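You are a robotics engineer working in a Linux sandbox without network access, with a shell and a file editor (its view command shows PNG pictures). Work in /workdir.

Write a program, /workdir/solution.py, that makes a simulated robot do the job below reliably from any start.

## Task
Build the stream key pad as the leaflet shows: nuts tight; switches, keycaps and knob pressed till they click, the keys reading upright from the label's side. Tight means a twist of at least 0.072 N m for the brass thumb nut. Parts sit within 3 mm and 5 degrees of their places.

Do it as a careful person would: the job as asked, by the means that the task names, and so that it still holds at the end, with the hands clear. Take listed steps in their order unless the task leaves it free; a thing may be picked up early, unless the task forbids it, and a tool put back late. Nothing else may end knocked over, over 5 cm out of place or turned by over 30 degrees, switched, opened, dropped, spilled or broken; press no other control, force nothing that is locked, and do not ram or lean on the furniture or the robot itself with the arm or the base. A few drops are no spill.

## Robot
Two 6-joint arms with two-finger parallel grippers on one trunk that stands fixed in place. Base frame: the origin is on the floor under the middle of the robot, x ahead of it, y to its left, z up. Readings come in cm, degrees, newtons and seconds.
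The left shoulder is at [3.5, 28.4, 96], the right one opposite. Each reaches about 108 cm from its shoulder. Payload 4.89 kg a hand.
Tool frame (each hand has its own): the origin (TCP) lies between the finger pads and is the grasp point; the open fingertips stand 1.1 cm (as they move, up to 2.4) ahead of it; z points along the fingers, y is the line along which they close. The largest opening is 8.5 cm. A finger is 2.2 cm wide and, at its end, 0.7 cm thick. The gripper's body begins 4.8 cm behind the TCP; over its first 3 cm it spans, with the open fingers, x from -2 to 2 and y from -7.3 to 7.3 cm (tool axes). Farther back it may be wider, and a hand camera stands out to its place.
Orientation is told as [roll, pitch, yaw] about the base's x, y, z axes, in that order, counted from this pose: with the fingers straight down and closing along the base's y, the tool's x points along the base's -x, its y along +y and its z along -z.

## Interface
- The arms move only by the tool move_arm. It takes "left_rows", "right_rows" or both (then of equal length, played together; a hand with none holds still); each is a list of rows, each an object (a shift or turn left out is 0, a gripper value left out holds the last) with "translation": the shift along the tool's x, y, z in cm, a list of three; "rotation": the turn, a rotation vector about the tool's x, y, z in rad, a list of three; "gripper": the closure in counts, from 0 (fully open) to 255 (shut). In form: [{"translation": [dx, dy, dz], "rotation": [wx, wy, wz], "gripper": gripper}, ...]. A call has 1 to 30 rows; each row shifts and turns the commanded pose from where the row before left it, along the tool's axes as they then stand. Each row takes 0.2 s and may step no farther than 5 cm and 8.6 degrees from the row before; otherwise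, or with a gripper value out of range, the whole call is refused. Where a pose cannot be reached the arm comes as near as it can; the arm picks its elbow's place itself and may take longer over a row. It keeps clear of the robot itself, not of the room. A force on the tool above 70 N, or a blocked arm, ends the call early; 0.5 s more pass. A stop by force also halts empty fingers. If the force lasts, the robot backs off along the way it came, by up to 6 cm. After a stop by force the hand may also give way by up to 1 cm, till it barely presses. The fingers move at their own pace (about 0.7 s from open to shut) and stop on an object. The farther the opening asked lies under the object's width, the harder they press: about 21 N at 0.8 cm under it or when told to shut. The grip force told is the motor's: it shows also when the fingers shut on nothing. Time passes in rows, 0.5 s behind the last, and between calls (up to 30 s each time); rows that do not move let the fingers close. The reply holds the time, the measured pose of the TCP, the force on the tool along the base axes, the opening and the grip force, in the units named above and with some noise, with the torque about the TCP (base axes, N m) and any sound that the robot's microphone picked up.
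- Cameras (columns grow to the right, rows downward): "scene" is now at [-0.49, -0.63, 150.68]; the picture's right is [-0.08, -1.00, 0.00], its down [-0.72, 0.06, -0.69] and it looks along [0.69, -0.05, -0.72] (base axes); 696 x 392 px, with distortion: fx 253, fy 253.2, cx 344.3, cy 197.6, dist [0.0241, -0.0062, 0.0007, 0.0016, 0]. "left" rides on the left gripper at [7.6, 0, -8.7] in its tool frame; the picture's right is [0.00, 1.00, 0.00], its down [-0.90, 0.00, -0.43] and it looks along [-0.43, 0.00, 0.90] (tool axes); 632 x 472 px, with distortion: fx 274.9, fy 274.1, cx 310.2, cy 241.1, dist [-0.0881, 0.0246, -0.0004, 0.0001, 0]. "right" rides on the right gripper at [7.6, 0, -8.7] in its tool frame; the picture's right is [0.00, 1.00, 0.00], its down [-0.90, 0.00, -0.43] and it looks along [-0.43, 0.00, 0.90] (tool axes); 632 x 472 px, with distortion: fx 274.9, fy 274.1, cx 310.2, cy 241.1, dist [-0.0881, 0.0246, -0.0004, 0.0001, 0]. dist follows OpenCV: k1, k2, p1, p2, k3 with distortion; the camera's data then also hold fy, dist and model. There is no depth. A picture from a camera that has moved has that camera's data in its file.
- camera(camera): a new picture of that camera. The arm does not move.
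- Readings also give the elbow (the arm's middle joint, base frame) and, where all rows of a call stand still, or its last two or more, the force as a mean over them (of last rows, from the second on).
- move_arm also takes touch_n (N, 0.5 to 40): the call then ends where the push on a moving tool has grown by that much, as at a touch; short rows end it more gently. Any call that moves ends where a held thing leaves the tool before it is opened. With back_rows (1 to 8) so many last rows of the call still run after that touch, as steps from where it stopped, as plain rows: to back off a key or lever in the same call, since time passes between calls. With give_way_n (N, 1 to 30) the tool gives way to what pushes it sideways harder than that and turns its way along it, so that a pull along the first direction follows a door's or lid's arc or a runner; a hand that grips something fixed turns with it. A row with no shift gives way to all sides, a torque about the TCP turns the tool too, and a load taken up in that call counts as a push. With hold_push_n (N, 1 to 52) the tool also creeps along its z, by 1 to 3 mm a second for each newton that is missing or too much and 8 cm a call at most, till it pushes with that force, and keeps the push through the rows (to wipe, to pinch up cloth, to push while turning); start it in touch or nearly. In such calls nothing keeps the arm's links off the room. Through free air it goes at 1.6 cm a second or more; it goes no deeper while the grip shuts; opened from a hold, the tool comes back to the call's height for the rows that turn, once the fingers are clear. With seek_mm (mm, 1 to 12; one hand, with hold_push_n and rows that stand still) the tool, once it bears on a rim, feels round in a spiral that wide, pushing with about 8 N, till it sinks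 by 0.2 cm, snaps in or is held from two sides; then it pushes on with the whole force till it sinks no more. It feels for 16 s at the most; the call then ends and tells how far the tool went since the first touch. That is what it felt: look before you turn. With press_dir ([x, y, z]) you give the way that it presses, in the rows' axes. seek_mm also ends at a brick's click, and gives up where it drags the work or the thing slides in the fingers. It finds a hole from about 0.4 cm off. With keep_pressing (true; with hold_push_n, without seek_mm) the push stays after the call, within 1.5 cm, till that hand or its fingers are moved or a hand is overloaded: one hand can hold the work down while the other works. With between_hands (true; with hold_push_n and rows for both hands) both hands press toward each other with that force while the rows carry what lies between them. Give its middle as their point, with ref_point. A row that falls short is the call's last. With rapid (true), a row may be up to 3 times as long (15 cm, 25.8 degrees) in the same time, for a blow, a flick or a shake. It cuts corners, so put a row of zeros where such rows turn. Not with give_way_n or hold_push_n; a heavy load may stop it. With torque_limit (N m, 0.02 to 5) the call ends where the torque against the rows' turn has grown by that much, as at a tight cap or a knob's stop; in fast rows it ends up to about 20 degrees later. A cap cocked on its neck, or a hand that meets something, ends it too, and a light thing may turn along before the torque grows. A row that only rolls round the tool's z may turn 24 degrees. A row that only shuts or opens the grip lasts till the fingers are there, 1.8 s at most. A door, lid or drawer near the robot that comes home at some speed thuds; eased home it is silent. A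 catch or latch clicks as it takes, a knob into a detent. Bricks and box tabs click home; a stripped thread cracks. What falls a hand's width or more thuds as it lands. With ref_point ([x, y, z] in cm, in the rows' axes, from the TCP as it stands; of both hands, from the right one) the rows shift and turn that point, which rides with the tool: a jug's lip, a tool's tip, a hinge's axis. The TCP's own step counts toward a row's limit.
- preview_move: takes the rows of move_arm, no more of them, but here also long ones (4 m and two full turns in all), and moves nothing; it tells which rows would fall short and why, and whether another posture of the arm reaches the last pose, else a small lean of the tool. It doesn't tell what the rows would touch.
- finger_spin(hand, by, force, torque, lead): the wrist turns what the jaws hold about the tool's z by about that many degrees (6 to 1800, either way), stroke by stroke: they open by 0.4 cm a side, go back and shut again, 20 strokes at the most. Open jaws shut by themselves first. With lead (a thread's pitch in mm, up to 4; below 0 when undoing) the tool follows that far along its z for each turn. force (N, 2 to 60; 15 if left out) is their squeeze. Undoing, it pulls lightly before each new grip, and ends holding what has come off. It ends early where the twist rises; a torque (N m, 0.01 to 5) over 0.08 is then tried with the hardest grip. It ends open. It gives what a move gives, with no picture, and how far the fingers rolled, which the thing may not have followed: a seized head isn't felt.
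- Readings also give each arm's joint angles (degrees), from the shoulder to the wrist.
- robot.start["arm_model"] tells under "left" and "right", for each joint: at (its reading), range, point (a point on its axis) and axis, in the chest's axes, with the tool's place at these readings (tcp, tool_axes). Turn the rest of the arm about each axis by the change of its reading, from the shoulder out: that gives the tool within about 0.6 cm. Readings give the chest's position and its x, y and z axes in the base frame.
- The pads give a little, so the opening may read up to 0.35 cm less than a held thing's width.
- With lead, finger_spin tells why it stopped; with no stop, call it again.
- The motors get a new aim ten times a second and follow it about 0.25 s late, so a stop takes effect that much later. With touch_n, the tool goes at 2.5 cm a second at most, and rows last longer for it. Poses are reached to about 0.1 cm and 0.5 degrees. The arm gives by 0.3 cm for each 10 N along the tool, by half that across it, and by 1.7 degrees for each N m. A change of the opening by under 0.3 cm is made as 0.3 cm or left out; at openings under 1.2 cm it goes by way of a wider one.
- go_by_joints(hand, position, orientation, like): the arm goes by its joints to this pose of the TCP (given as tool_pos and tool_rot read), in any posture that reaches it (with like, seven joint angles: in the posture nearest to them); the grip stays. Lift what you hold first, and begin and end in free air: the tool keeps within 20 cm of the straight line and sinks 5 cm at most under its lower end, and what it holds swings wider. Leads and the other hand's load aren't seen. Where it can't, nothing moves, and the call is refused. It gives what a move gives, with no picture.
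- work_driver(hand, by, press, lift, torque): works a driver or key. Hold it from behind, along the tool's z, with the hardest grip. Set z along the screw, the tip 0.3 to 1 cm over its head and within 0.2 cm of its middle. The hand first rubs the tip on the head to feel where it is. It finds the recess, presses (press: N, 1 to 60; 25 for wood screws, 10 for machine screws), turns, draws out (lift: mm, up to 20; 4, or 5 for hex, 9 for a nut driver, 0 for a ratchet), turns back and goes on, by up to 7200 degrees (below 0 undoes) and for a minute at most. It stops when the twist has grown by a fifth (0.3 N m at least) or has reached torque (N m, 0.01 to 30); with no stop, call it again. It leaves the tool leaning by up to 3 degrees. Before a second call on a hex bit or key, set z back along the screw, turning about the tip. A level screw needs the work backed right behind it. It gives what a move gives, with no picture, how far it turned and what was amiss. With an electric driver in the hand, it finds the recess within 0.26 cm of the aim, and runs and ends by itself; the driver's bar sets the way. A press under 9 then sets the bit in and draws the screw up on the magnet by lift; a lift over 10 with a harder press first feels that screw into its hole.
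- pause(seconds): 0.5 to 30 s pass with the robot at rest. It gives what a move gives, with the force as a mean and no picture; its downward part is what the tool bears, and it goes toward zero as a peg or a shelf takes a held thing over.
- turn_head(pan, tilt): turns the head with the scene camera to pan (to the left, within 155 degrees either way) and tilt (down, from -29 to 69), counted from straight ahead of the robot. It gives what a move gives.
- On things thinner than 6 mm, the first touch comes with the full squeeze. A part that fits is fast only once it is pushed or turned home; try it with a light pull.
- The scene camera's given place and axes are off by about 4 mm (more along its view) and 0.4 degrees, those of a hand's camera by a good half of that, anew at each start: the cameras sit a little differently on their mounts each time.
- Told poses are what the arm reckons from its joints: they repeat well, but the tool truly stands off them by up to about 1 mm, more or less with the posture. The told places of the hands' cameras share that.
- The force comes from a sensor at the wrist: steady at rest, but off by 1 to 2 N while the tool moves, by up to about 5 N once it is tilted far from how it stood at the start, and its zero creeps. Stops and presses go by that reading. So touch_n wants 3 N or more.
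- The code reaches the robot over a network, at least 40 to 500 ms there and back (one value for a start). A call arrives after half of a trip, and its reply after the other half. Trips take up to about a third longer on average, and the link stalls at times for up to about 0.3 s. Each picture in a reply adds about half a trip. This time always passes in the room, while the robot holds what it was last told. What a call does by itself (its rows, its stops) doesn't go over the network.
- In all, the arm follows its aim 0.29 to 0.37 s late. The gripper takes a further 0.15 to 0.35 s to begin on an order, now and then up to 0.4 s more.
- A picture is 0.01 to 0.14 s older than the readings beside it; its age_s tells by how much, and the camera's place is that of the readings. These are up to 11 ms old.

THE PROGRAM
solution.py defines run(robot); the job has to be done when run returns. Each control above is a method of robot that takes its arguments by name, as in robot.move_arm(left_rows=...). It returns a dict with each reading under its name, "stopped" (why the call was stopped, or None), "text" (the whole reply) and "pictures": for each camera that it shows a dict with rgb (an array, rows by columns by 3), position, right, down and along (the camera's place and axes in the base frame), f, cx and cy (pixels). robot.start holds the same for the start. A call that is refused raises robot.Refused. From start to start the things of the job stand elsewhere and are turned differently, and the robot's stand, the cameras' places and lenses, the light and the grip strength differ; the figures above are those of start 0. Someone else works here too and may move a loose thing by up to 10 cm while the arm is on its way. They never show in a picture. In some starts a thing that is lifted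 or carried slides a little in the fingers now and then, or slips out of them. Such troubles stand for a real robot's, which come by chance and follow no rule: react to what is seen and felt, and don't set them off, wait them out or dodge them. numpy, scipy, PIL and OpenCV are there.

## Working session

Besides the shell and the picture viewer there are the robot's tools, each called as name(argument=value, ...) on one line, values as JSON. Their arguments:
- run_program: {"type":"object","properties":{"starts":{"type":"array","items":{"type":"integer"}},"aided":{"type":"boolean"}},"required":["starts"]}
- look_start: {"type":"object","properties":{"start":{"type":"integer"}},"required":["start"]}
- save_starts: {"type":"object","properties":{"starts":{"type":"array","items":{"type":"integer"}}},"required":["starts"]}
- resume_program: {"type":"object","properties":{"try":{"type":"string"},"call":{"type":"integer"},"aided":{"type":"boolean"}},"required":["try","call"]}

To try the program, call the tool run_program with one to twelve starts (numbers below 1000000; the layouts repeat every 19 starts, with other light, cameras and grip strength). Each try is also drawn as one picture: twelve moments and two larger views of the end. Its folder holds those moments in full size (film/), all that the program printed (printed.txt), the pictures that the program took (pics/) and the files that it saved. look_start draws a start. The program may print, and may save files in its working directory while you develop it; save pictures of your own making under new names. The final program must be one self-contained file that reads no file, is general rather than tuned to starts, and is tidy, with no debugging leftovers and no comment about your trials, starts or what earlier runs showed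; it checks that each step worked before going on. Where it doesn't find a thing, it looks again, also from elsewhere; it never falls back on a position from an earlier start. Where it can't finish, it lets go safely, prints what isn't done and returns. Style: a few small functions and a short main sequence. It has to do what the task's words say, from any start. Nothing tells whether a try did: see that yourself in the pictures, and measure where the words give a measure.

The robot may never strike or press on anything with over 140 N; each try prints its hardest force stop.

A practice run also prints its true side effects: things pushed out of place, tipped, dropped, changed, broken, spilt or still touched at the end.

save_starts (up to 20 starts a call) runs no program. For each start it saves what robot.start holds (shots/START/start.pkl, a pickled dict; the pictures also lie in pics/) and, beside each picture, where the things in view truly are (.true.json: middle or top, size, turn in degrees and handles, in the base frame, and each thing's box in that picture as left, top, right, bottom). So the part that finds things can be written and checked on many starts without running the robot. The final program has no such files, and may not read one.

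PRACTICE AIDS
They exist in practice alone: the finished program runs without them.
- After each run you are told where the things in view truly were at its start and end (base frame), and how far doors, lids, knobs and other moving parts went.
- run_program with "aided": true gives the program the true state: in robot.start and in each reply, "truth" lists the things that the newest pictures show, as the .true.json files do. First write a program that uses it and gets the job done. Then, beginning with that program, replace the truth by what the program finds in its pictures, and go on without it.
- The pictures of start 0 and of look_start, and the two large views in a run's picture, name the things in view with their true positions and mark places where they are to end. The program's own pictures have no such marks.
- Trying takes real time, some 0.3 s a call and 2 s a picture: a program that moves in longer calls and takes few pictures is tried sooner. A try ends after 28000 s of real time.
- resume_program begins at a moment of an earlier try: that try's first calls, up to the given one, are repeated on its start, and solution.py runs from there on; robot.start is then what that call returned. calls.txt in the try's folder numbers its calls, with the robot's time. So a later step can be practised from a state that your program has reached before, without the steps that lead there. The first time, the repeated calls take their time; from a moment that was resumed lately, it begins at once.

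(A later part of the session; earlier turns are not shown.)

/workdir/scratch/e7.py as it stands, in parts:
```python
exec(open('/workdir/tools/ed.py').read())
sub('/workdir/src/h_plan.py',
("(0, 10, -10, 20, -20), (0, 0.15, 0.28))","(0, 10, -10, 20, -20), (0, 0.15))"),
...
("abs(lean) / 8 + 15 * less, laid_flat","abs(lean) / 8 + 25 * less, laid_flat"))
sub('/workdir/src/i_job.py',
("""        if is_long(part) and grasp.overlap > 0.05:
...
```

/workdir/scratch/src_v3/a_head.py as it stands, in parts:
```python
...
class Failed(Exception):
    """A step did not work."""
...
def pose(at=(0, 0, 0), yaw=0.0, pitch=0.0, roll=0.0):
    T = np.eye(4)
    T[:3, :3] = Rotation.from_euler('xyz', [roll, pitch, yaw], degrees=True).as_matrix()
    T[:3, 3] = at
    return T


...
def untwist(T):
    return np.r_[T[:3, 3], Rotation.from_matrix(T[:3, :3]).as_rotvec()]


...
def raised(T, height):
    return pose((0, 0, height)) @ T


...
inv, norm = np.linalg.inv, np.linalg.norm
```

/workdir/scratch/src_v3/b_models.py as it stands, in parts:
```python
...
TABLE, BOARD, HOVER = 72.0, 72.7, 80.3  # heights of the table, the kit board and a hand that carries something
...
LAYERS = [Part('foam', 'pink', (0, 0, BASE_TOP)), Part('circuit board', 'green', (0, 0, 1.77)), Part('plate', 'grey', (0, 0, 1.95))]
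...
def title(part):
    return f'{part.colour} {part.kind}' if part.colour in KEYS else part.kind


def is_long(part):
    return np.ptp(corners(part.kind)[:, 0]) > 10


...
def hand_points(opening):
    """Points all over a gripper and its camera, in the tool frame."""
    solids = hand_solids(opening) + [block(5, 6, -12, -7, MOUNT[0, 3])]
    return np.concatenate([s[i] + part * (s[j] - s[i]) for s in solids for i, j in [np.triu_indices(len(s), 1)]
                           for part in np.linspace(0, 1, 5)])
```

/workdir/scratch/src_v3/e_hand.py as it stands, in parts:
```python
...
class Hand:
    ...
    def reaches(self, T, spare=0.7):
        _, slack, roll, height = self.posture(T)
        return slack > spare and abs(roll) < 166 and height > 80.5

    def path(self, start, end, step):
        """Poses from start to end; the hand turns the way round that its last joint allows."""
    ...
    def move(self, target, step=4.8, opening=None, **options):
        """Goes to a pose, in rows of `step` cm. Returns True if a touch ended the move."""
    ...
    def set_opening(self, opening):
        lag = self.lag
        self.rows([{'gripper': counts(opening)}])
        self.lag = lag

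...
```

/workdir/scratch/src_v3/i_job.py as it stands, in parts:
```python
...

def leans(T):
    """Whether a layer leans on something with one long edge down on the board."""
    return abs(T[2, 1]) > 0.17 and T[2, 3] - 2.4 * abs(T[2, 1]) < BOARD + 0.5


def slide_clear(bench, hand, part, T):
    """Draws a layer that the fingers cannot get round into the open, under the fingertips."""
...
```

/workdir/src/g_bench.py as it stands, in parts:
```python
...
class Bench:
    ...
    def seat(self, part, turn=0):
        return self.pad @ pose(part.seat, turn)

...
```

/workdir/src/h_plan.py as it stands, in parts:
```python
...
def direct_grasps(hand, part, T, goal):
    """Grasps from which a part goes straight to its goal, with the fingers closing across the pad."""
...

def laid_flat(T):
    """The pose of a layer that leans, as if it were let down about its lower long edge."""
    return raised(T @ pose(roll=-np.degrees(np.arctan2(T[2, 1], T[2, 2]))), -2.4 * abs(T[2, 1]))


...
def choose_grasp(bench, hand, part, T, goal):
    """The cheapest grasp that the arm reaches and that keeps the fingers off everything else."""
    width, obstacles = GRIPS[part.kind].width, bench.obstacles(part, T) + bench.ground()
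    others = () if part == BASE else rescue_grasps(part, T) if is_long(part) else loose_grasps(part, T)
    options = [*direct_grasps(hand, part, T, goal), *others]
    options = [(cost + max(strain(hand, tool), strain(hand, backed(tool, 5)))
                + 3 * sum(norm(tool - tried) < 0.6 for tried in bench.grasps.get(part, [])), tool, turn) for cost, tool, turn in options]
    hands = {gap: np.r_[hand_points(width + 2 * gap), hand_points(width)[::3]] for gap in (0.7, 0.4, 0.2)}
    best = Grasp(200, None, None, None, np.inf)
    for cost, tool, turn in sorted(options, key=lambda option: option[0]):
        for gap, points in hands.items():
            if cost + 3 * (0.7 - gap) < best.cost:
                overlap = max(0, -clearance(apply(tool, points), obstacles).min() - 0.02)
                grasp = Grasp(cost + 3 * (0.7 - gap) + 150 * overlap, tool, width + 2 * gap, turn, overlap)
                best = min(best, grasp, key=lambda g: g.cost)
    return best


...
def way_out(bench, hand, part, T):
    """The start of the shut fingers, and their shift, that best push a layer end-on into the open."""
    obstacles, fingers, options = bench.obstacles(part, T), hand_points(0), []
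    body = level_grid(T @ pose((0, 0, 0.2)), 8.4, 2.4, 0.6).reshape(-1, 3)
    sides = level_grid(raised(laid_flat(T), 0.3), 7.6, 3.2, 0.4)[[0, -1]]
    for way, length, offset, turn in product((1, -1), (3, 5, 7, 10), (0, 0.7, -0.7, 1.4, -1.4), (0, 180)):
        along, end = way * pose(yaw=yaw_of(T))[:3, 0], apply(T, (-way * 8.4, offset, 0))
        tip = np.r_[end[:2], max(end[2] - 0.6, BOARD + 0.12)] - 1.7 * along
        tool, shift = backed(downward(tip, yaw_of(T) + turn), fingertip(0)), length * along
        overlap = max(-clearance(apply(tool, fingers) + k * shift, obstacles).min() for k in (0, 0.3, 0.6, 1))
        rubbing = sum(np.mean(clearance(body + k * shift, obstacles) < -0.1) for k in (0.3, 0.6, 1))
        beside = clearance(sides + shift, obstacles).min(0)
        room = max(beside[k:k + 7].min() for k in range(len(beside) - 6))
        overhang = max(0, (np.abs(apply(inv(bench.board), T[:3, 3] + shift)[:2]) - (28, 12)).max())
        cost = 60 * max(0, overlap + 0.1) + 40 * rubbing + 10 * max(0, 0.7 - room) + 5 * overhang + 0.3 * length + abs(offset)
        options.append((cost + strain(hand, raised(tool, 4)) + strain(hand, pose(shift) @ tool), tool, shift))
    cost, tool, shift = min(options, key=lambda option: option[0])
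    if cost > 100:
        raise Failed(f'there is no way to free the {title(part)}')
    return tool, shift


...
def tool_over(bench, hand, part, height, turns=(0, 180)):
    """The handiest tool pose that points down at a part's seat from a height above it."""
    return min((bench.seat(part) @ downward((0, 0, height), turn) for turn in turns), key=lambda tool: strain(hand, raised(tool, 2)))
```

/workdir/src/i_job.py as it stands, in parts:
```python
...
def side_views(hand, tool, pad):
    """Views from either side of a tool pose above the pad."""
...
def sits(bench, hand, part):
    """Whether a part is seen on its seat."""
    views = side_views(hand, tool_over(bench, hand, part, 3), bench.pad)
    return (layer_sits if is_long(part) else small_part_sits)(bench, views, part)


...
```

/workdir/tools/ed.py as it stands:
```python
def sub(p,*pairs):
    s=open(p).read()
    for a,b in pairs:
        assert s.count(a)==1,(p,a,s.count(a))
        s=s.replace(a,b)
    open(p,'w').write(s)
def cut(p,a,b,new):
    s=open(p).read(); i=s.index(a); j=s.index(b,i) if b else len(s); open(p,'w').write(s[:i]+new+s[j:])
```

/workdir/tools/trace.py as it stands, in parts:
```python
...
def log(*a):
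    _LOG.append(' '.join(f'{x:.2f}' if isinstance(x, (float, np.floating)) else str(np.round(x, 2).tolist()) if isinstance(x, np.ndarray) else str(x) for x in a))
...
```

```bash
cd /workdir && r=$(ls runs | tail -1); grep -v '^  #' runs/$r/log.txt | cut -c1-200;  grep -A7 '^slide\|^grasp' runs/$r/log.txt | cut -c1-170 | head -50
```

```text
STEP 0 foam call 0 clock 168.00
  long foam [80.57, 2.39, 73.59] y-61.7 t22.3 0.96
grasp foam left [80.57, 2.39, 73.59] y-61.7 t22.3 cost 11.85 open 6.16 turn 180 [-1.5, -0.0, 2.26, 0.0, -0.0, -0.0]
TROUBLE the fingers missed the foam
colour 0.03
  long foam [80.53, 2.37, 73.6] y118.3 t22.7 0.96
grasp foam left [80.53, 2.37, 73.6] y118.3 t22.7 cost 14.46 open 6.16 turn 0 [3.0, -0.0, 2.26, 0.0, 0.0, 180.01]
TROUBLE the fingers missed the foam
colour 0.06
  long foam [80.48, 2.35, 73.61] y-61.7 t23.0 0.95
slide foam [80.48, 2.35, 73.61] y-61.7 t23.0 [2.37, -4.4, -0.0] [75.7, 11.24, 75.4] y118.3 t180.0
  long foam [83.7, -1.67, 73.5] y-62.3 t17.6 0.90
grasp foam right [83.7, -1.67, 72.77] y-62.3 t0.1 cost 10.42 open 6.16 turn None [5.0, 0.0, 2.11, -0.0, -0.0, 0.0]
  long foam [80.09, -16.01, 72.8] y30.6 t0.0 0.84
grasp foam right [80.09, -16.01, 72.8] y30.6 t0.0 cost 0.51 open 6.16 turn 180 [0.0, 0.0, 2.11, -0.0, -0.0, 0.0]
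track [-0.06, 0.11, 0.02, 0.0, 0.0, -0.76] 0.89 z 72.72
held [0.07, 0.0, -0.07, 1.31, -0.43, 0.09] 0.95 3.65
down [0.02, -0.04, -1.49, 0.09, 0.16, -0.05]
pushed [-0.0, -0.03, -0.6, 0.09, 0.17, 0.05]
sought [-0.07, -0.2, -0.01, -0.9, 0.06, -0.65]
colour 0.99
track [-0.1, 0.15, 0.03, 0.0, 0.0, 0.96] 0.80 z 72.73
sits foam [0.03, 0.01, 0.05, -0.08, 0.05, -0.08] 0.90
real 559
grasp foam left [80.57, 2.39, 73.59] y-61.7 t22.3 cost 11.85 open 6.16 turn 180 [-1.5, -0.0, 2.26, 0.0, -0.0, -0.0]
  #29 215.0 l  [82.23,5.0,80.36] [-22.2,-0.1,-61.9] F[-0.1,-0.5,-0.3] Tz-0.04 w6.21 0.1 
  #30 216.4 l  [81.25,4.4,77.49] [-22.2,-0.1,-61.9] F[-0.8,-0.5,-0.4] Tz-0.03 w6.21 0.1 
  #31 218.4 l {'touch_n': 4} [80.68,4.09,75.82] [-22.6,0.2,-61.4] F[-1.0,0.1,0.6] Tz0.02 w6.21 0.0 stopped in row 6 (left hand): touch
  #32 220.0 l  [80.8,4.15,76.09] [-22.4,0.1,-61.5] F[1.5,1.6,4.3] Tz-0.05 w3.24 0.5 
  #33 220.9 l  [80.8,4.15,76.09] [-22.4,0.1,-61.5] F[1.5,1.3,4.2] Tz-0.05 w3.24 1.2 
TROUBLE the fingers missed the foam
  #34 222.9 l  [80.81,4.15,76.12] [-22.3,0.2,-61.5] F[-0.6,0.2,-0.9] Tz-0.02 w4.51 0.1 
--
grasp foam left [80.53, 2.37, 73.6] y118.3 t22.7 cost 14.46 open 6.16 turn 0 [3.0, -0.0, 2.26, 0.0, 0.0, 180.01]
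  #69 278.7 l  [81.57,6.33,80.29] [-22.9,-0.2,-61.6] F[-0.7,-0.3,-0.9] Tz-0.01 w6.21 0.0 
  #70 280.1 l  [80.53,5.75,77.58] [-22.9,-0.1,-61.6] F[-1.1,-0.6,-0.9] Tz0.0 w6.21 0.0 
  #71 282.3 l {'touch_n': 4} [79.92,5.41,75.84] [-22.8,-0.1,-61.6] F[-0.4,-0.4,-0.1] Tz-0.01 w6.21 0.3 stopped in row 7 (left hand): touch
  #72 283.8 l  [80.02,5.49,76.11] [-22.7,-0.1,-61.6] F[0.8,0.6,4.5] Tz-0.03 w3.24 1.1 
  #73 284.8 l  [80.01,5.49,76.11] [-22.7,-0.1,-61.6] F[0.6,0.8,4.5] Tz-0.03 w3.24 1.2 
TROUBLE the fingers missed the foam
  #74 286.6 l  [80.0,5.51,76.1] [-22.8,-0.1,-61.6] F[-1.0,-0.1,-1.2] Tz0.0 w4.51 0.0 
--
slide foam [80.48, 2.35, 73.61] y-61.7 t23.0 [2.37, -4.4, -0.0] [75.7, 11.24, 75.4] y118.3 t180.0
  #109 340.9 l  [75.67,11.21,80.31] [-0.1,-0.2,-61.7] F[0.4,0.1,-0.6] Tz0.02 w0.0 19.3 
  #110 342.3 l  [75.66,11.18,77.43] [-0.1,-0.2,-61.6] F[-0.1,-0.5,-0.5] Tz0.01 w0.0 18.9 
  #111 344.4 l {'touch_n': 4} [75.69,11.14,75.93] [-0.1,-0.2,-61.6] F[-0.4,-0.2,1.6] Tz0.0 w0.0 19.0 stopped in row 7 (left hand): touch
  #112 348.4 l {'touch_n': 12} [78.3,6.26,75.91] [-0.1,-0.2,-61.6] F[-0.8,0.3,-0.4] Tz-0.01 w0.0 19.6 
  #113 349.6 l  [78.1,6.72,75.93] [-0.1,-0.2,-61.6] F[-0.3,0.0,-0.3] Tz0.03 w0.0 19.4 
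  #114 351.1 l  [78.11,6.7,80.23] [-0.1,-0.2,-61.6] F[-0.5,0.6,-0.1] Tz0.01 w0.0 19.1 
  #115 352.7 l  [78.07,6.69,86.02] [-0.1,-0.2,-61.6] F[-0.5,0.6,0.1] Tz0.01 w0.0 18.9 
--
grasp foam right [83.7, -1.67, 72.77] y-62.3 t0.1 cost 10.42 open 6.16 turn None [5.0, 0.0, 2.11, -0.0, -0.0, 0.0]
  #123 367.8 r  [86.19,-6.05,80.25] [0.0,0.3,-62.4] F[0.0,1.2,0.8] Tz0.0 w6.24 0.0 
  #124 369.1 r  [86.06,-6.01,76.78] [-0.1,0.2,-62.3] F[-0.8,0.3,0.2] Tz0.01 w6.24 0.0 
  #125 371.1 r {'touch_n': 4} [86.08,-6.02,74.82] [0.0,0.2,-62.3] F[0.6,1.0,0.9] Tz0.01 w6.24 0.1 
  #126 372.6 r  [86.09,-6.01,75.0] [0.1,0.2,-62.3] F[-0.6,1.7,4.0] Tz-0.01 w3.59 13.7 
  #127 374.2 r  [86.09,-6.01,75.01] [0.1,0.2,-62.3] F[-1.4,0.4,5.1] Tz-0.01 w3.51 15.5 
  #128 375.8 r  [86.09,-6.03,80.03] [0.0,0.2,-62.3] F[-0.5,1.4,-0.3] Tz-0.01 w3.51 15.3 
  #129 381.0 r  [84.43,-13.36,80.15] [-0.2,0.1,30.1] F[-0.6,1.1,0.2] Tz-0.01 w3.51 15.2 
--
grasp foam right [80.09, -16.01, 72.8] y30.6 t0.0 cost 0.51 open 6.16 turn 180 [0.0, 0.0, 2.11, -0.0, -0.0, 0.0]
  #141 401.4 r  [80.1,-15.87,80.16] [0.1,0.1,30.5] F[-0.3,2.0,0.5] Tz0.0 w6.21 0.0 
  #142 402.8 r  [80.1,-15.97,76.84] [0.1,0.0,30.4] F[0.1,0.6,1.0] Tz0.0 w6.21 0.0 
  #143 405.0 r {'touch_n': 4} [80.09,-15.96,74.83] [0.1,0.0,30.4] F[0.2,0.5,1.2] Tz0.01 w6.21 0.1 
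  #144 407.3 r  [80.1,-15.94,74.99] [0.0,-0.1,30.9] F[-1.0,0.0,4.6] Tz-0.01 w3.56 18.5 
  #145 408.3 r  [80.11,-15.94,74.99] [0.0,-0.1,30.9] F[-0.7,-0.4,4.4] Tz-0.01 w3.59 14.3 
  #146 409.9 r  [80.08,-15.93,80.07] [0.1,0.0,30.9] F[0.5,0.9,-0.4] Tz-0.02 w3.65 14.3 
  #147 413.5 r  [72.75,-1.94,80.12] [-0.3,-0.3,-61.7] F[0.2,-0.2,0.3] Tz-0.01 w3.65 14.8 
```

```bash
cd /workdir && cat > scratch/e8.py <<'EOF'
exec(open('/workdir/tools/ed.py').read())
sub('/workdir/src/h_plan.py',
("""    options = [*direct_grasps(hand, part, T, goal), *others]
""","""    options = [*(() if part in LAYERS and leans(T) else direct_grasps(hand, part, T, goal)), *others]
"""),
("def laid_flat(T):",'''def leans(T):
    """Whether a layer leans on something with one long edge down on the board."""
    return abs(T[2, 1]) > 0.15 and laid_flat(T)[2, 3] < BOARD + 0.4


def laid_flat(T):'''),
("cost = 60 * max(0, overlap + 0.1)","cost = 30 * max(0, overlap + 0.4)"))
EOF
python3 scratch/e8.py; for r in 88 93 87; do echo == $r; grep -B14 -A1 -m2 'TROUBLE.*nut' runs/014_start$r/log.txt | grep -v shot | cut -c1-210; done
```

```text
== 88
  #188 290.0 r {'touch_n': 3} [77.07,-12.71,78.1] [0.2,0.0,11.6] F[0.4,0.0,0.5] Tz-0.01 w1.85 27.6 stopped in row 10 (right hand): touch
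down [0.01, 0.0, -0.31, -0.2, 0.0, -0.24]
  #189 353.6 r finger_spin{'by': 1800,'lead': 0.7,'torque': 0.085} [77.09,-12.69,77.84] [0.5,0.5,-138.2] F[0.3,0.6,0.3] Tz-0.01 w2.8 0.0 fingers rolled: 1050.0 / strokes: 7
  #190 425.1 r finger_spin{'by': 1800,'lead': 0.7,'torque': 0.085} [76.98,-12.61,77.66] [0.1,-0.5,-105.8] F[1.4,-0.5,1.1] Tz-0.01 w2.72 0.1 fingers rolled: 866.0 / strokes: 7 / stopped: the twist at the wrist r
  #191 456.2 r finger_spin{'by': 90,'lead': 0.7,'torque': 0.11} [76.91,-12.57,77.65] [-0.4,-0.1,-116.8] F[0.6,0.2,0.6] Tz-0.01 w2.8 0.2 fingers rolled: 90.0 / strokes: 4
  #192 479.3 r finger_spin{'by': 1800,'lead': 0.7,'torque': 0.085} [76.94,-12.53,77.66] [-0.1,0.6,-15.8] F[0.7,-0.1,0.5] Tz-0.01 w2.8 0.0 fingers rolled: 61.0 / strokes: 3 / stopped: the twist at the wrist rose
  #193 492.0 r finger_spin{'by': 90,'lead': 0.7,'torque': 0.11} [76.94,-12.49,77.63] [0.0,0.6,-27.8] F[0.6,0.1,0.6] Tz-0.02 w2.8 0.0 fingers rolled: 1.0 / strokes: 2 / stopped: the twist at the wrist rose to th
  #194 493.3 r  [76.94,-12.47,80.22] [0.0,0.6,-27.8] F[1.3,-0.4,0.1] Tz-0.02 w2.8 0.0 
  #195 497.0 r  [72.43,-11.13,80.21] [0.1,0.1,71.8] F[1.0,0.4,0.3] Tz0.0 w3.11 0.0 
  #197 498.6 r  [81.97,-14.28,80.23] [0.2,0.2,71.8] F[0.2,0.2,0.0] Tz-0.01 w3.11 0.0 
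track [-0.1, 0.04, 0.04, -0.0, 0.0, -0.9] 0.77 z 72.74
sits nut [0.3, 0.03, -0.07, -0.0, -0.0, 0.0] 0.64 0.83 1
TROUBLE the nut does not sit right
  #199 501.9 r  [62.9,-10.3,95.89] [0.0,-0.2,0.3] F[1.0,0.4,0.1] Tz-0.02 w8.51 0.1 
== 93
  #202 484.9 l  [94.92,12.15,80.33] [-9.4,-3.2,60.0] F[-1.3,0.4,-0.5] Tz0.0 w3.56 0.0 
  small nut [96.32, 12.36, 71.91] y-32.2 t0.0 0.68
  small knob [96.16, 11.95, 73.1] y0.0 t0.0 0.00
  small red switch [96.16, 11.95, 73.1] y0.0 t0.0 0.00
  small blue switch [96.16, 11.95, 73.1] y0.0 t0.0 0.00
  small yellow switch [96.66, 12.07, 72.06] y175.8 t21.1 0.46
  small red keycap [96.16, 11.95, 73.1] y0.0 t0.0 0.00
  small blue keycap [96.16, 11.95, 73.1] y0.0 t0.0 0.00
  small yellow keycap [96.42, 11.89, 72.83] y-163.7 t129.8 0.51
grasp nut left [96.32, 12.36, 71.91] y-32.2 t0.0 cost 12.40 open 3.25 turn None [-0.5, -0.18, 2.83, 2.62, -14.85, 19.89]
  #204 494.1 l  [94.39,12.75,80.27] [-0.2,-15.0,-12.2] F[-1.1,0.8,-1.2] Tz-0.03 w3.28 0.0 
  #205 495.5 l  [95.34,12.51,76.6] [-0.3,-15.0,-12.2] F[-1.3,0.7,-0.7] Tz0.0 w3.28 0.0 
  #206 497.3 l {'touch_n': 4} [95.7,12.46,75.17] [0.3,-15.0,-12.2] F[1.9,0.4,-2.2] Tz0.02 w3.24 0.1 stopped in row 6 (left hand): touch
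TROUBLE something is in the way of the nut
  #207 498.7 l  [95.68,12.45,75.28] [0.3,-15.0,-12.2] F[-0.8,0.8,-0.8] Tz-0.04 w4.56 0.0 
--
  #240 544.6 l  [94.96,12.06,80.38] [-9.4,-3.6,60.0] F[-1.0,0.8,-0.5] Tz-0.02 w3.64 0.0 
  small nut [96.31, 12.37, 71.94] y17.7 t0.0 0.70
  small knob [96.18, 11.96, 73.1] y0.0 t0.0 0.00
  small red switch [96.18, 11.96, 73.1] y0.0 t0.0 0.00
  small blue switch [96.18, 11.96, 73.1] y0.0 t0.0 0.00
  small yellow switch [96.69, 12.05, 71.91] y-140.9 t20.7 0.47
  small red keycap [96.18, 11.96, 73.1] y0.0 t0.0 0.00
  small blue keycap [96.18, 11.96, 73.1] y0.0 t0.0 0.00
  small yellow keycap [96.25, 12.66, 72.73] y64.7 t107.6 0.51
grasp nut left [96.31, 12.37, 71.94] y17.7 t0.0 cost 13.36 open 2.65 turn None [-0.53, 0.0, 2.83, -0.0, -15.0, 0.0]
  #242 553.0 l  [94.44,11.66,80.28] [0.2,-14.7,17.6] F[-1.2,0.4,0.2] Tz-0.04 w2.64 0.1 
  #243 554.3 l  [95.34,11.96,76.67] [0.1,-15.0,17.7] F[-1.5,0.3,0.1] Tz-0.02 w2.64 0.2 
  #244 556.2 l {'touch_n': 4} [95.7,12.07,75.29] [0.2,-15.0,17.7] F[-0.8,0.2,0.9] Tz-0.03 w2.64 0.0 stopped in row 6 (left hand): touch
TROUBLE something is in the way of the nut
  #245 557.6 l  [95.7,12.07,75.28] [0.2,-15.0,17.7] F[-1.4,0.3,0.4] Tz-0.02 w3.96 0.0 
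== 87
  small nut [101.38, -9.63, 72.16] y17.6 t0.0 0.75
  small knob [101.45, -9.74, 73.1] y0.0 t0.0 0.00
  small red switch [101.45, -9.74, 73.1] y0.0 t0.0 0.00
  small blue switch [101.45, -9.74, 73.1] y0.0 t0.0 0.00
  small yellow switch [101.4, -9.64, 72.1] y75.8 t0.0 0.43
  small red keycap [101.45, -9.74, 73.1] y0.0 t0.0 0.00
  small blue keycap [101.45, -9.74, 73.1] y0.0 t0.0 0.00
  small yellow keycap [101.39, -9.66, 73.36] y-32.8 t172.0 0.55
grasp nut right [101.38, -9.63, 72.16] y17.6 t0.0 cost 13.40 open 3.25 turn None [-1.02, 0.0, 2.62, -0.0, -30.0, 0.0]
  #207 481.9 r  [97.44,-11.05,80.19] [0.4,-29.9,17.2] F[0.4,-1.1,-1.4] Tz0.08 w3.27 0.2 
  #208 483.4 r  [99.49,-10.39,76.42] [-0.2,-30.1,17.8] F[1.0,-1.5,-1.2] Tz0.11 w3.27 0.1 
  #209 485.5 r {'touch_n': 4} [100.42,-10.11,74.71] [-0.2,-30.1,17.8] F[0.4,-0.8,-0.6] Tz0.05 w3.27 0.0 
  #210 487.2 r  [100.51,-10.09,74.78] [-0.1,-30.1,17.8] F[1.6,-0.2,0.5] Tz0.08 w0.95 0.1 
  #211 488.1 r  [100.51,-10.09,74.78] [-0.1,-30.1,17.8] F[1.5,-0.3,0.5] Tz0.06 w0.95 0.4 
TROUBLE the fingers missed the nut
  #212 489.4 r  [100.5,-10.12,74.76] [-0.1,-30.1,17.8] F[1.1,-2.4,1.0] Tz0.08 w2.24 0.0 
```

```bash
cd /workdir && grep 'grasp nut\|small nut' runs/014_start87/log.txt runs/014_start93/log.txt | cut -c1-190; grep -A5 'grasp nut' runs/014_start93/log.txt | sed -n '22,28p' | cut -c1-170; python3 tools/at.py 3 200,170,440,350 3 '014_start93:^grasp nut:1:2' '014_start93:^grasp nut:1:1' '014_start93:^grasp nut:1:0' '014_start88:TROUBLE:0:1' '014_start88:TROUBLE:0:0'
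```

```text
runs/014_start87/log.txt:  small nut [93.95, -25.51, 72.86] y-86.5 t0.0 0.90
runs/014_start87/log.txt:grasp nut right [93.95, -25.51, 72.86] y-86.5 t0.0 cost 0.01 open 3.25 turn 60 [0.0, 0.0, 2.65, 0.0, -0.0, 80.01]
runs/014_start87/log.txt:  small nut [101.38, -9.63, 72.16] y17.6 t0.0 0.75
runs/014_start87/log.txt:grasp nut right [101.38, -9.63, 72.16] y17.6 t0.0 cost 13.40 open 3.25 turn None [-1.02, 0.0, 2.62, -0.0, -30.0, 0.0]
runs/014_start87/log.txt:  small nut [81.45, -26.68, 73.39] y-21.4 t87.8 0.44
runs/014_start87/log.txt:  small nut [82.6, -31.38, 73.01] y-57.0 t105.2 0.51
runs/014_start87/log.txt:  small nut [104.86, -15.93, 72.18] y156.1 t0.0 0.84
runs/014_start87/log.txt:grasp nut right [104.86, -15.93, 72.18] y156.1 t0.0 cost 13.41 open 3.25 turn None [0.78, 0.66, 2.62, -36.44, -13.26, -136.01]
runs/014_start87/log.txt:  small nut [82.01, -16.89, 72.86] y52.5 t0.0 0.90
runs/014_start87/log.txt:grasp nut right [82.01, -16.89, 72.86] y52.5 t0.0 cost 0.01 open 3.25 turn 160 [0.0, -0.0, 2.65, -0.0, -0.0, -40.0]
runs/014_start87/log.txt:  small nut [86.63, -27.88, 73.1] y0.0 t0.0 0.00
runs/014_start87/log.txt:  small nut [83.32, -40.43, 73.1] y0.0 t0.0 0.00
runs/014_start87/log.txt:  small nut [86.54, -9.25, 73.38] y0.0 t0.0 0.00
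runs/014_start87/log.txt:  small nut [76.99, -24.16, 73.1] y0.0 t0.0 0.00
runs/014_start87/log.txt:  small nut [84.92, -11.99, 73.6] y0.0 t0.0 0.00
runs/014_start93/log.txt:  small nut [94.92, -23.1, 72.13] y0.2 t14.3 0.84
runs/014_start93/log.txt:grasp nut right [94.92, -23.1, 72.13] y0.2 t14.3 cost 0.46 open 3.25 turn 180 [-0.0, 0.0, 2.65, 0.0, -0.0, 80.01]
runs/014_start93/log.txt:  small nut [96.32, 12.36, 71.91] y-32.2 t0.0 0.68
runs/014_start93/log.txt:grasp nut left [96.32, 12.36, 71.91] y-32.2 t0.0 cost 12.40 open 3.25 turn None [-0.5, -0.18, 2.83, 2.62, -14.85, 19.89]
runs/014_start93/log.txt:  small nut [96.31, 12.37, 71.94] y17.7 t0.0 0.70
runs/014_start93/log.txt:grasp nut left [96.31, 12.37, 71.94] y17.7 t0.0 cost 13.36 open 2.65 turn None [-0.53, 0.0, 2.83, -0.0, -15.0, 0.0]
runs/014_start93/log.txt:  small nut [96.31, 12.37, 71.93] y3.5 t0.0 0.68
runs/014_start93/log.txt:grasp nut left [96.31, 12.37, 71.93] y3.5 t0.0 cost 14.31 open 3.25 turn None [-0.53, 0.0, 2.83, 23.5, -0.0, -178.47]
runs/014_start93/log.txt:  small nut [72.38, 18.01, 72.57] y-169.9 t0.0 0.88
runs/014_start93/log.txt:grasp nut left [72.38, 18.01, 72.57] y-169.9 t0.0 cost 0.00 open 3.25 turn 60 [0.0, -0.0, 2.65, 0.0, -0.0, 160.01]
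runs/014_start93/log.txt:  small nut [72.79, -2.25, 73.1] y0.0 t0.0 0.00
runs/014_start93/log.txt:  small nut [78.86, -9.22, 73.1] y0.0 t0.0 0.00
grasp nut left [96.31, 12.37, 71.93] y3.5 t0.0 cost 14.31 open 3.25 turn None [-0.53, 0.0, 2.83, 23.5, -0.0, -178.47]
  #280 615.0 l  [94.58,12.22,80.24] [11.4,-5.4,-66.4] F[-1.0,0.4,-0.5] Tz-0.02 w3.2 0.1 
  #281 619.0 l  [94.35,12.2,80.2] [-0.1,14.9,-176.5] F[-1.3,0.4,-0.6] Tz-0.03 w3.2 0.2 
  #282 620.4 l  [95.25,12.3,76.65] [-0.1,14.9,-176.5] F[-1.3,0.8,-0.2] Tz-0.03 w3.2 0.1 
  #283 622.4 l {'touch_n': 4} [95.81,12.3,74.71] [-0.1,14.9,-176.5] F[-1.2,0.4,-0.2] Tz-0.01 w3.2 0.1 
  #284 623.8 l  [95.81,12.29,74.71] [-0.1,14.9,-176.5] F[-1.3,0.4,-0.2] Tz-0.02 w1.84 18.6 
--
```

View /workdir/scratch/a.png

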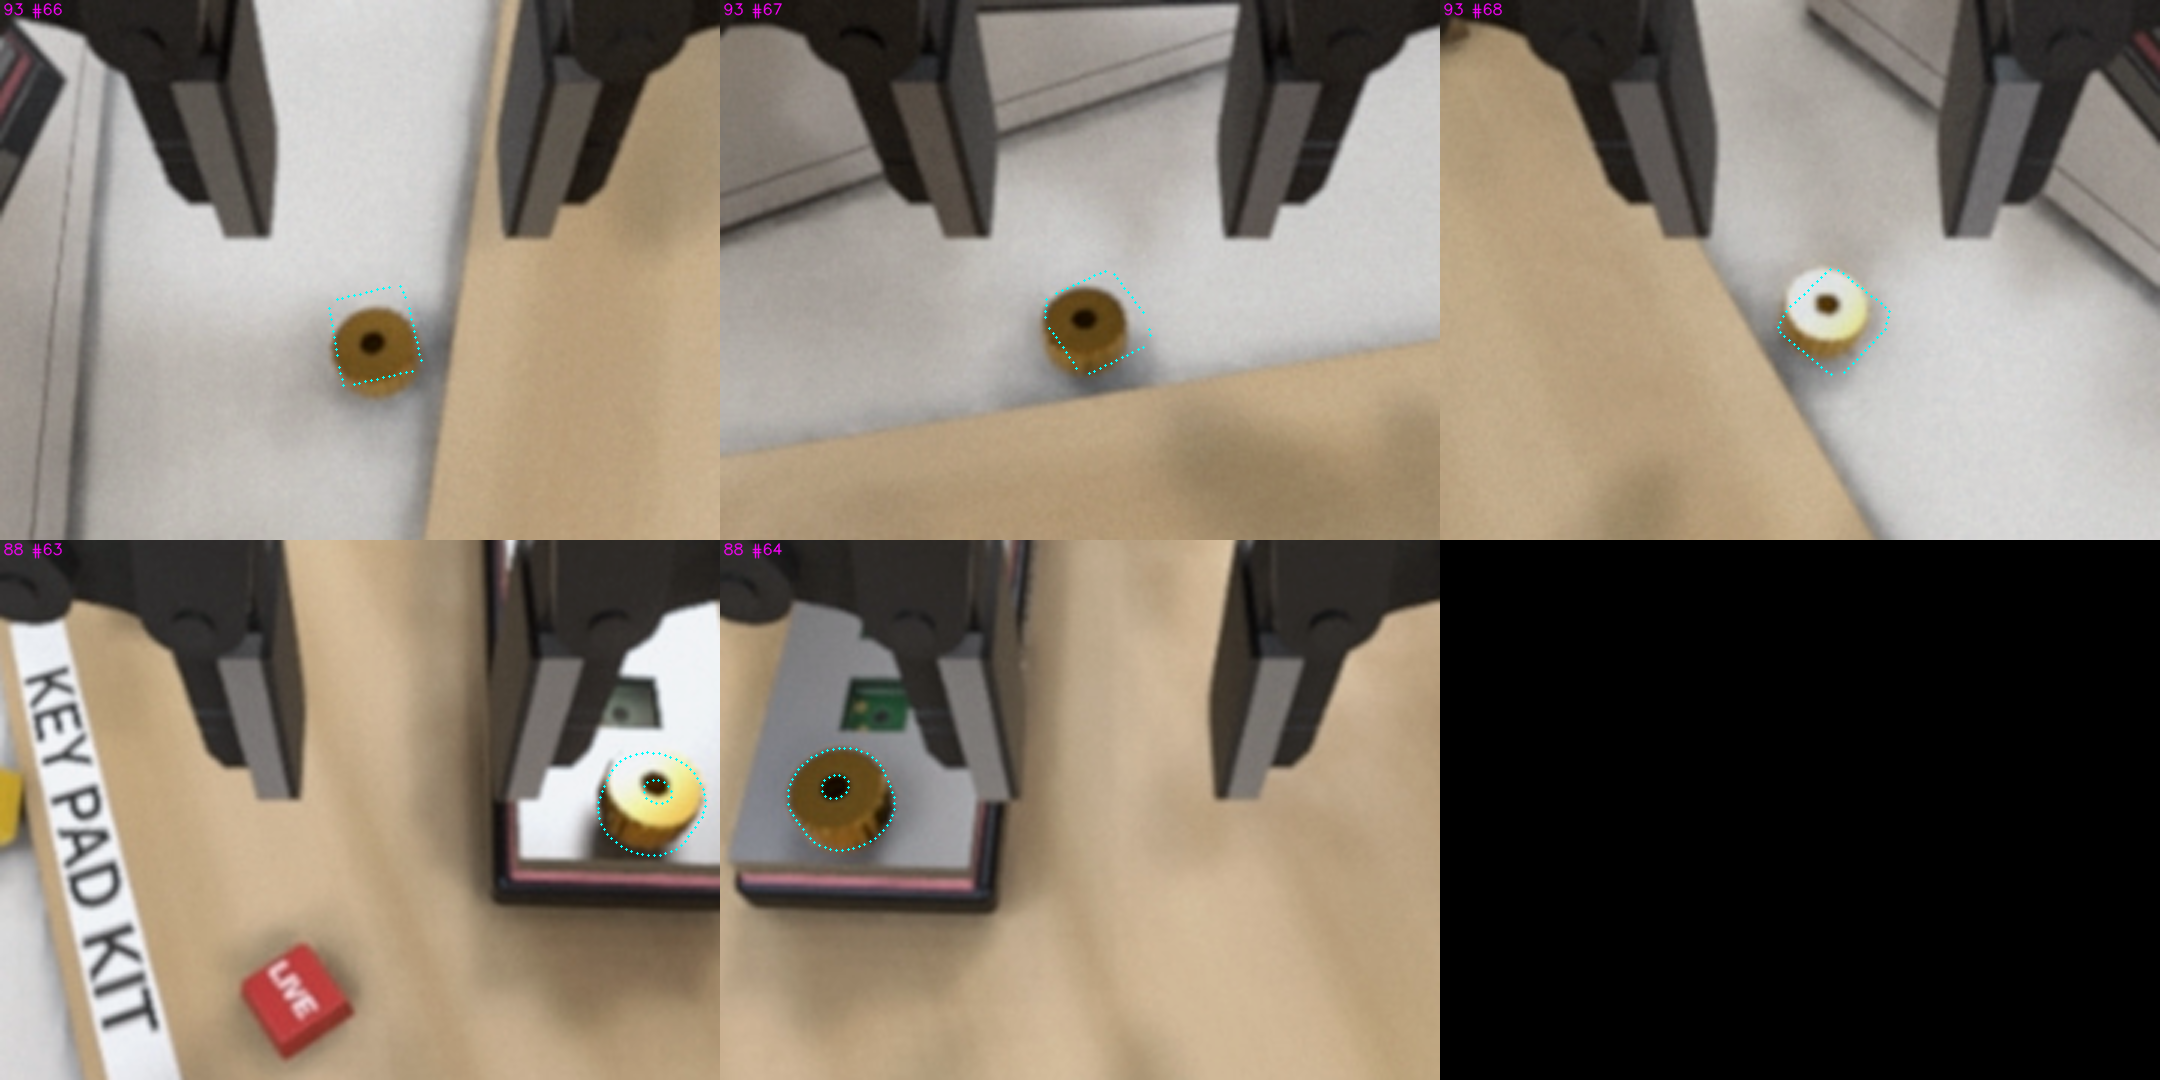

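```bash
cd /workdir && cat > scratch/e9.py <<'EOF'
exec(open('/workdir/tools/ed.py').read())
sub('/workdir/src/b_models.py',
("""    return np.concatenate([s[i] + part * (s[j] - s[i]) for s in solids for i, j in [np.triu_indices(len(s), 1)]
                           for part in np.linspace(0, 1, 5)])
""","""    solids += [pad[:4] - (0, 0, back) for pad in solids[:2] for back in (0.2, 0.4, 0.6, 0.8, 1.2)]
    return np.concatenate([s[i] + part * (s[j] - s[i]) for s in solids for i, j in [np.triu_indices(len(s), 1)]
                           for part in np.linspace(0, 1, 5)])
"""))
sub('/workdir/src/i_job.py',
("""    \"\"\"Whether a part is seen on its seat.\"\"\"
    views = side_views(hand, tool_over(bench, hand, part, 3), bench.pad)
    return (layer_sits if is_long(part) else small_part_sits)(bench, views, part)
""","""    \"\"\"Whether a part is seen on its seat, at a first look or at a second one from elsewhere.\"\"\"
    check = layer_sits if is_long(part) else small_part_sits
    tools = [tool_over(bench, hand, part, 3, turns) for turns in ((0, 180), (35, 145, 215, 325))]
    return any(check(bench, side_views(hand, tool, bench.pad), part) for tool in tools)
"""))
EOF
python3 scratch/e9.py
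cat > scratch/drop.py <<'EOF'

_DROPPED, _RNG = set(), []
_lower = lower_onto_seat
def lower_onto_seat(bench, hand):
    part = hand.hold.part
    if not _RNG: _RNG.append(np.random.default_rng(int(1000 * abs(bench.hands[0].robot.start['left_tool_pos'][0] + bench.pad[0, 3]))))
    rng = _RNG[0]
    if part not in _DROPPED and (_DROPPED.add(part) or DROPS(part, rng)):
        goal = bench.seat(part, hand.hold.turn) @ inv(hand.hold.grip); goal = raised(goal, HOVER - goal[2, 3]); u = rng.random()
        first = pose(5 * bench.pad[:3, 1]) @ goal
        if u < 0.4:
            way = hand.path(hand.pose, first, 1.0); at = way[-1 - int(rng.random() * min(len(way), 12))]
        else:
            at = pose(rng.uniform(-5.3, 5.3) * bench.pad[:3, 1]) @ goal
        hand.move(at if hand.reaches(at) else goal)
        log('DROP', title(part), untwist(inv(goal) @ hand.pose) * K)
        hand.hold = None; hand.set_opening(hand.opening + 2.0)
        raise Failed(f'practice drop of the {title(part)}')
    return _lower(bench, hand)
EOF
(cat scratch/drop.py; echo "DROPS = lambda part, rng: is_long(part)"; echo "STEPS = STEPS[:3]") > scratch/exp.py; tools/mk.sh scratch/exp.py
```

```text
(no output)
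```

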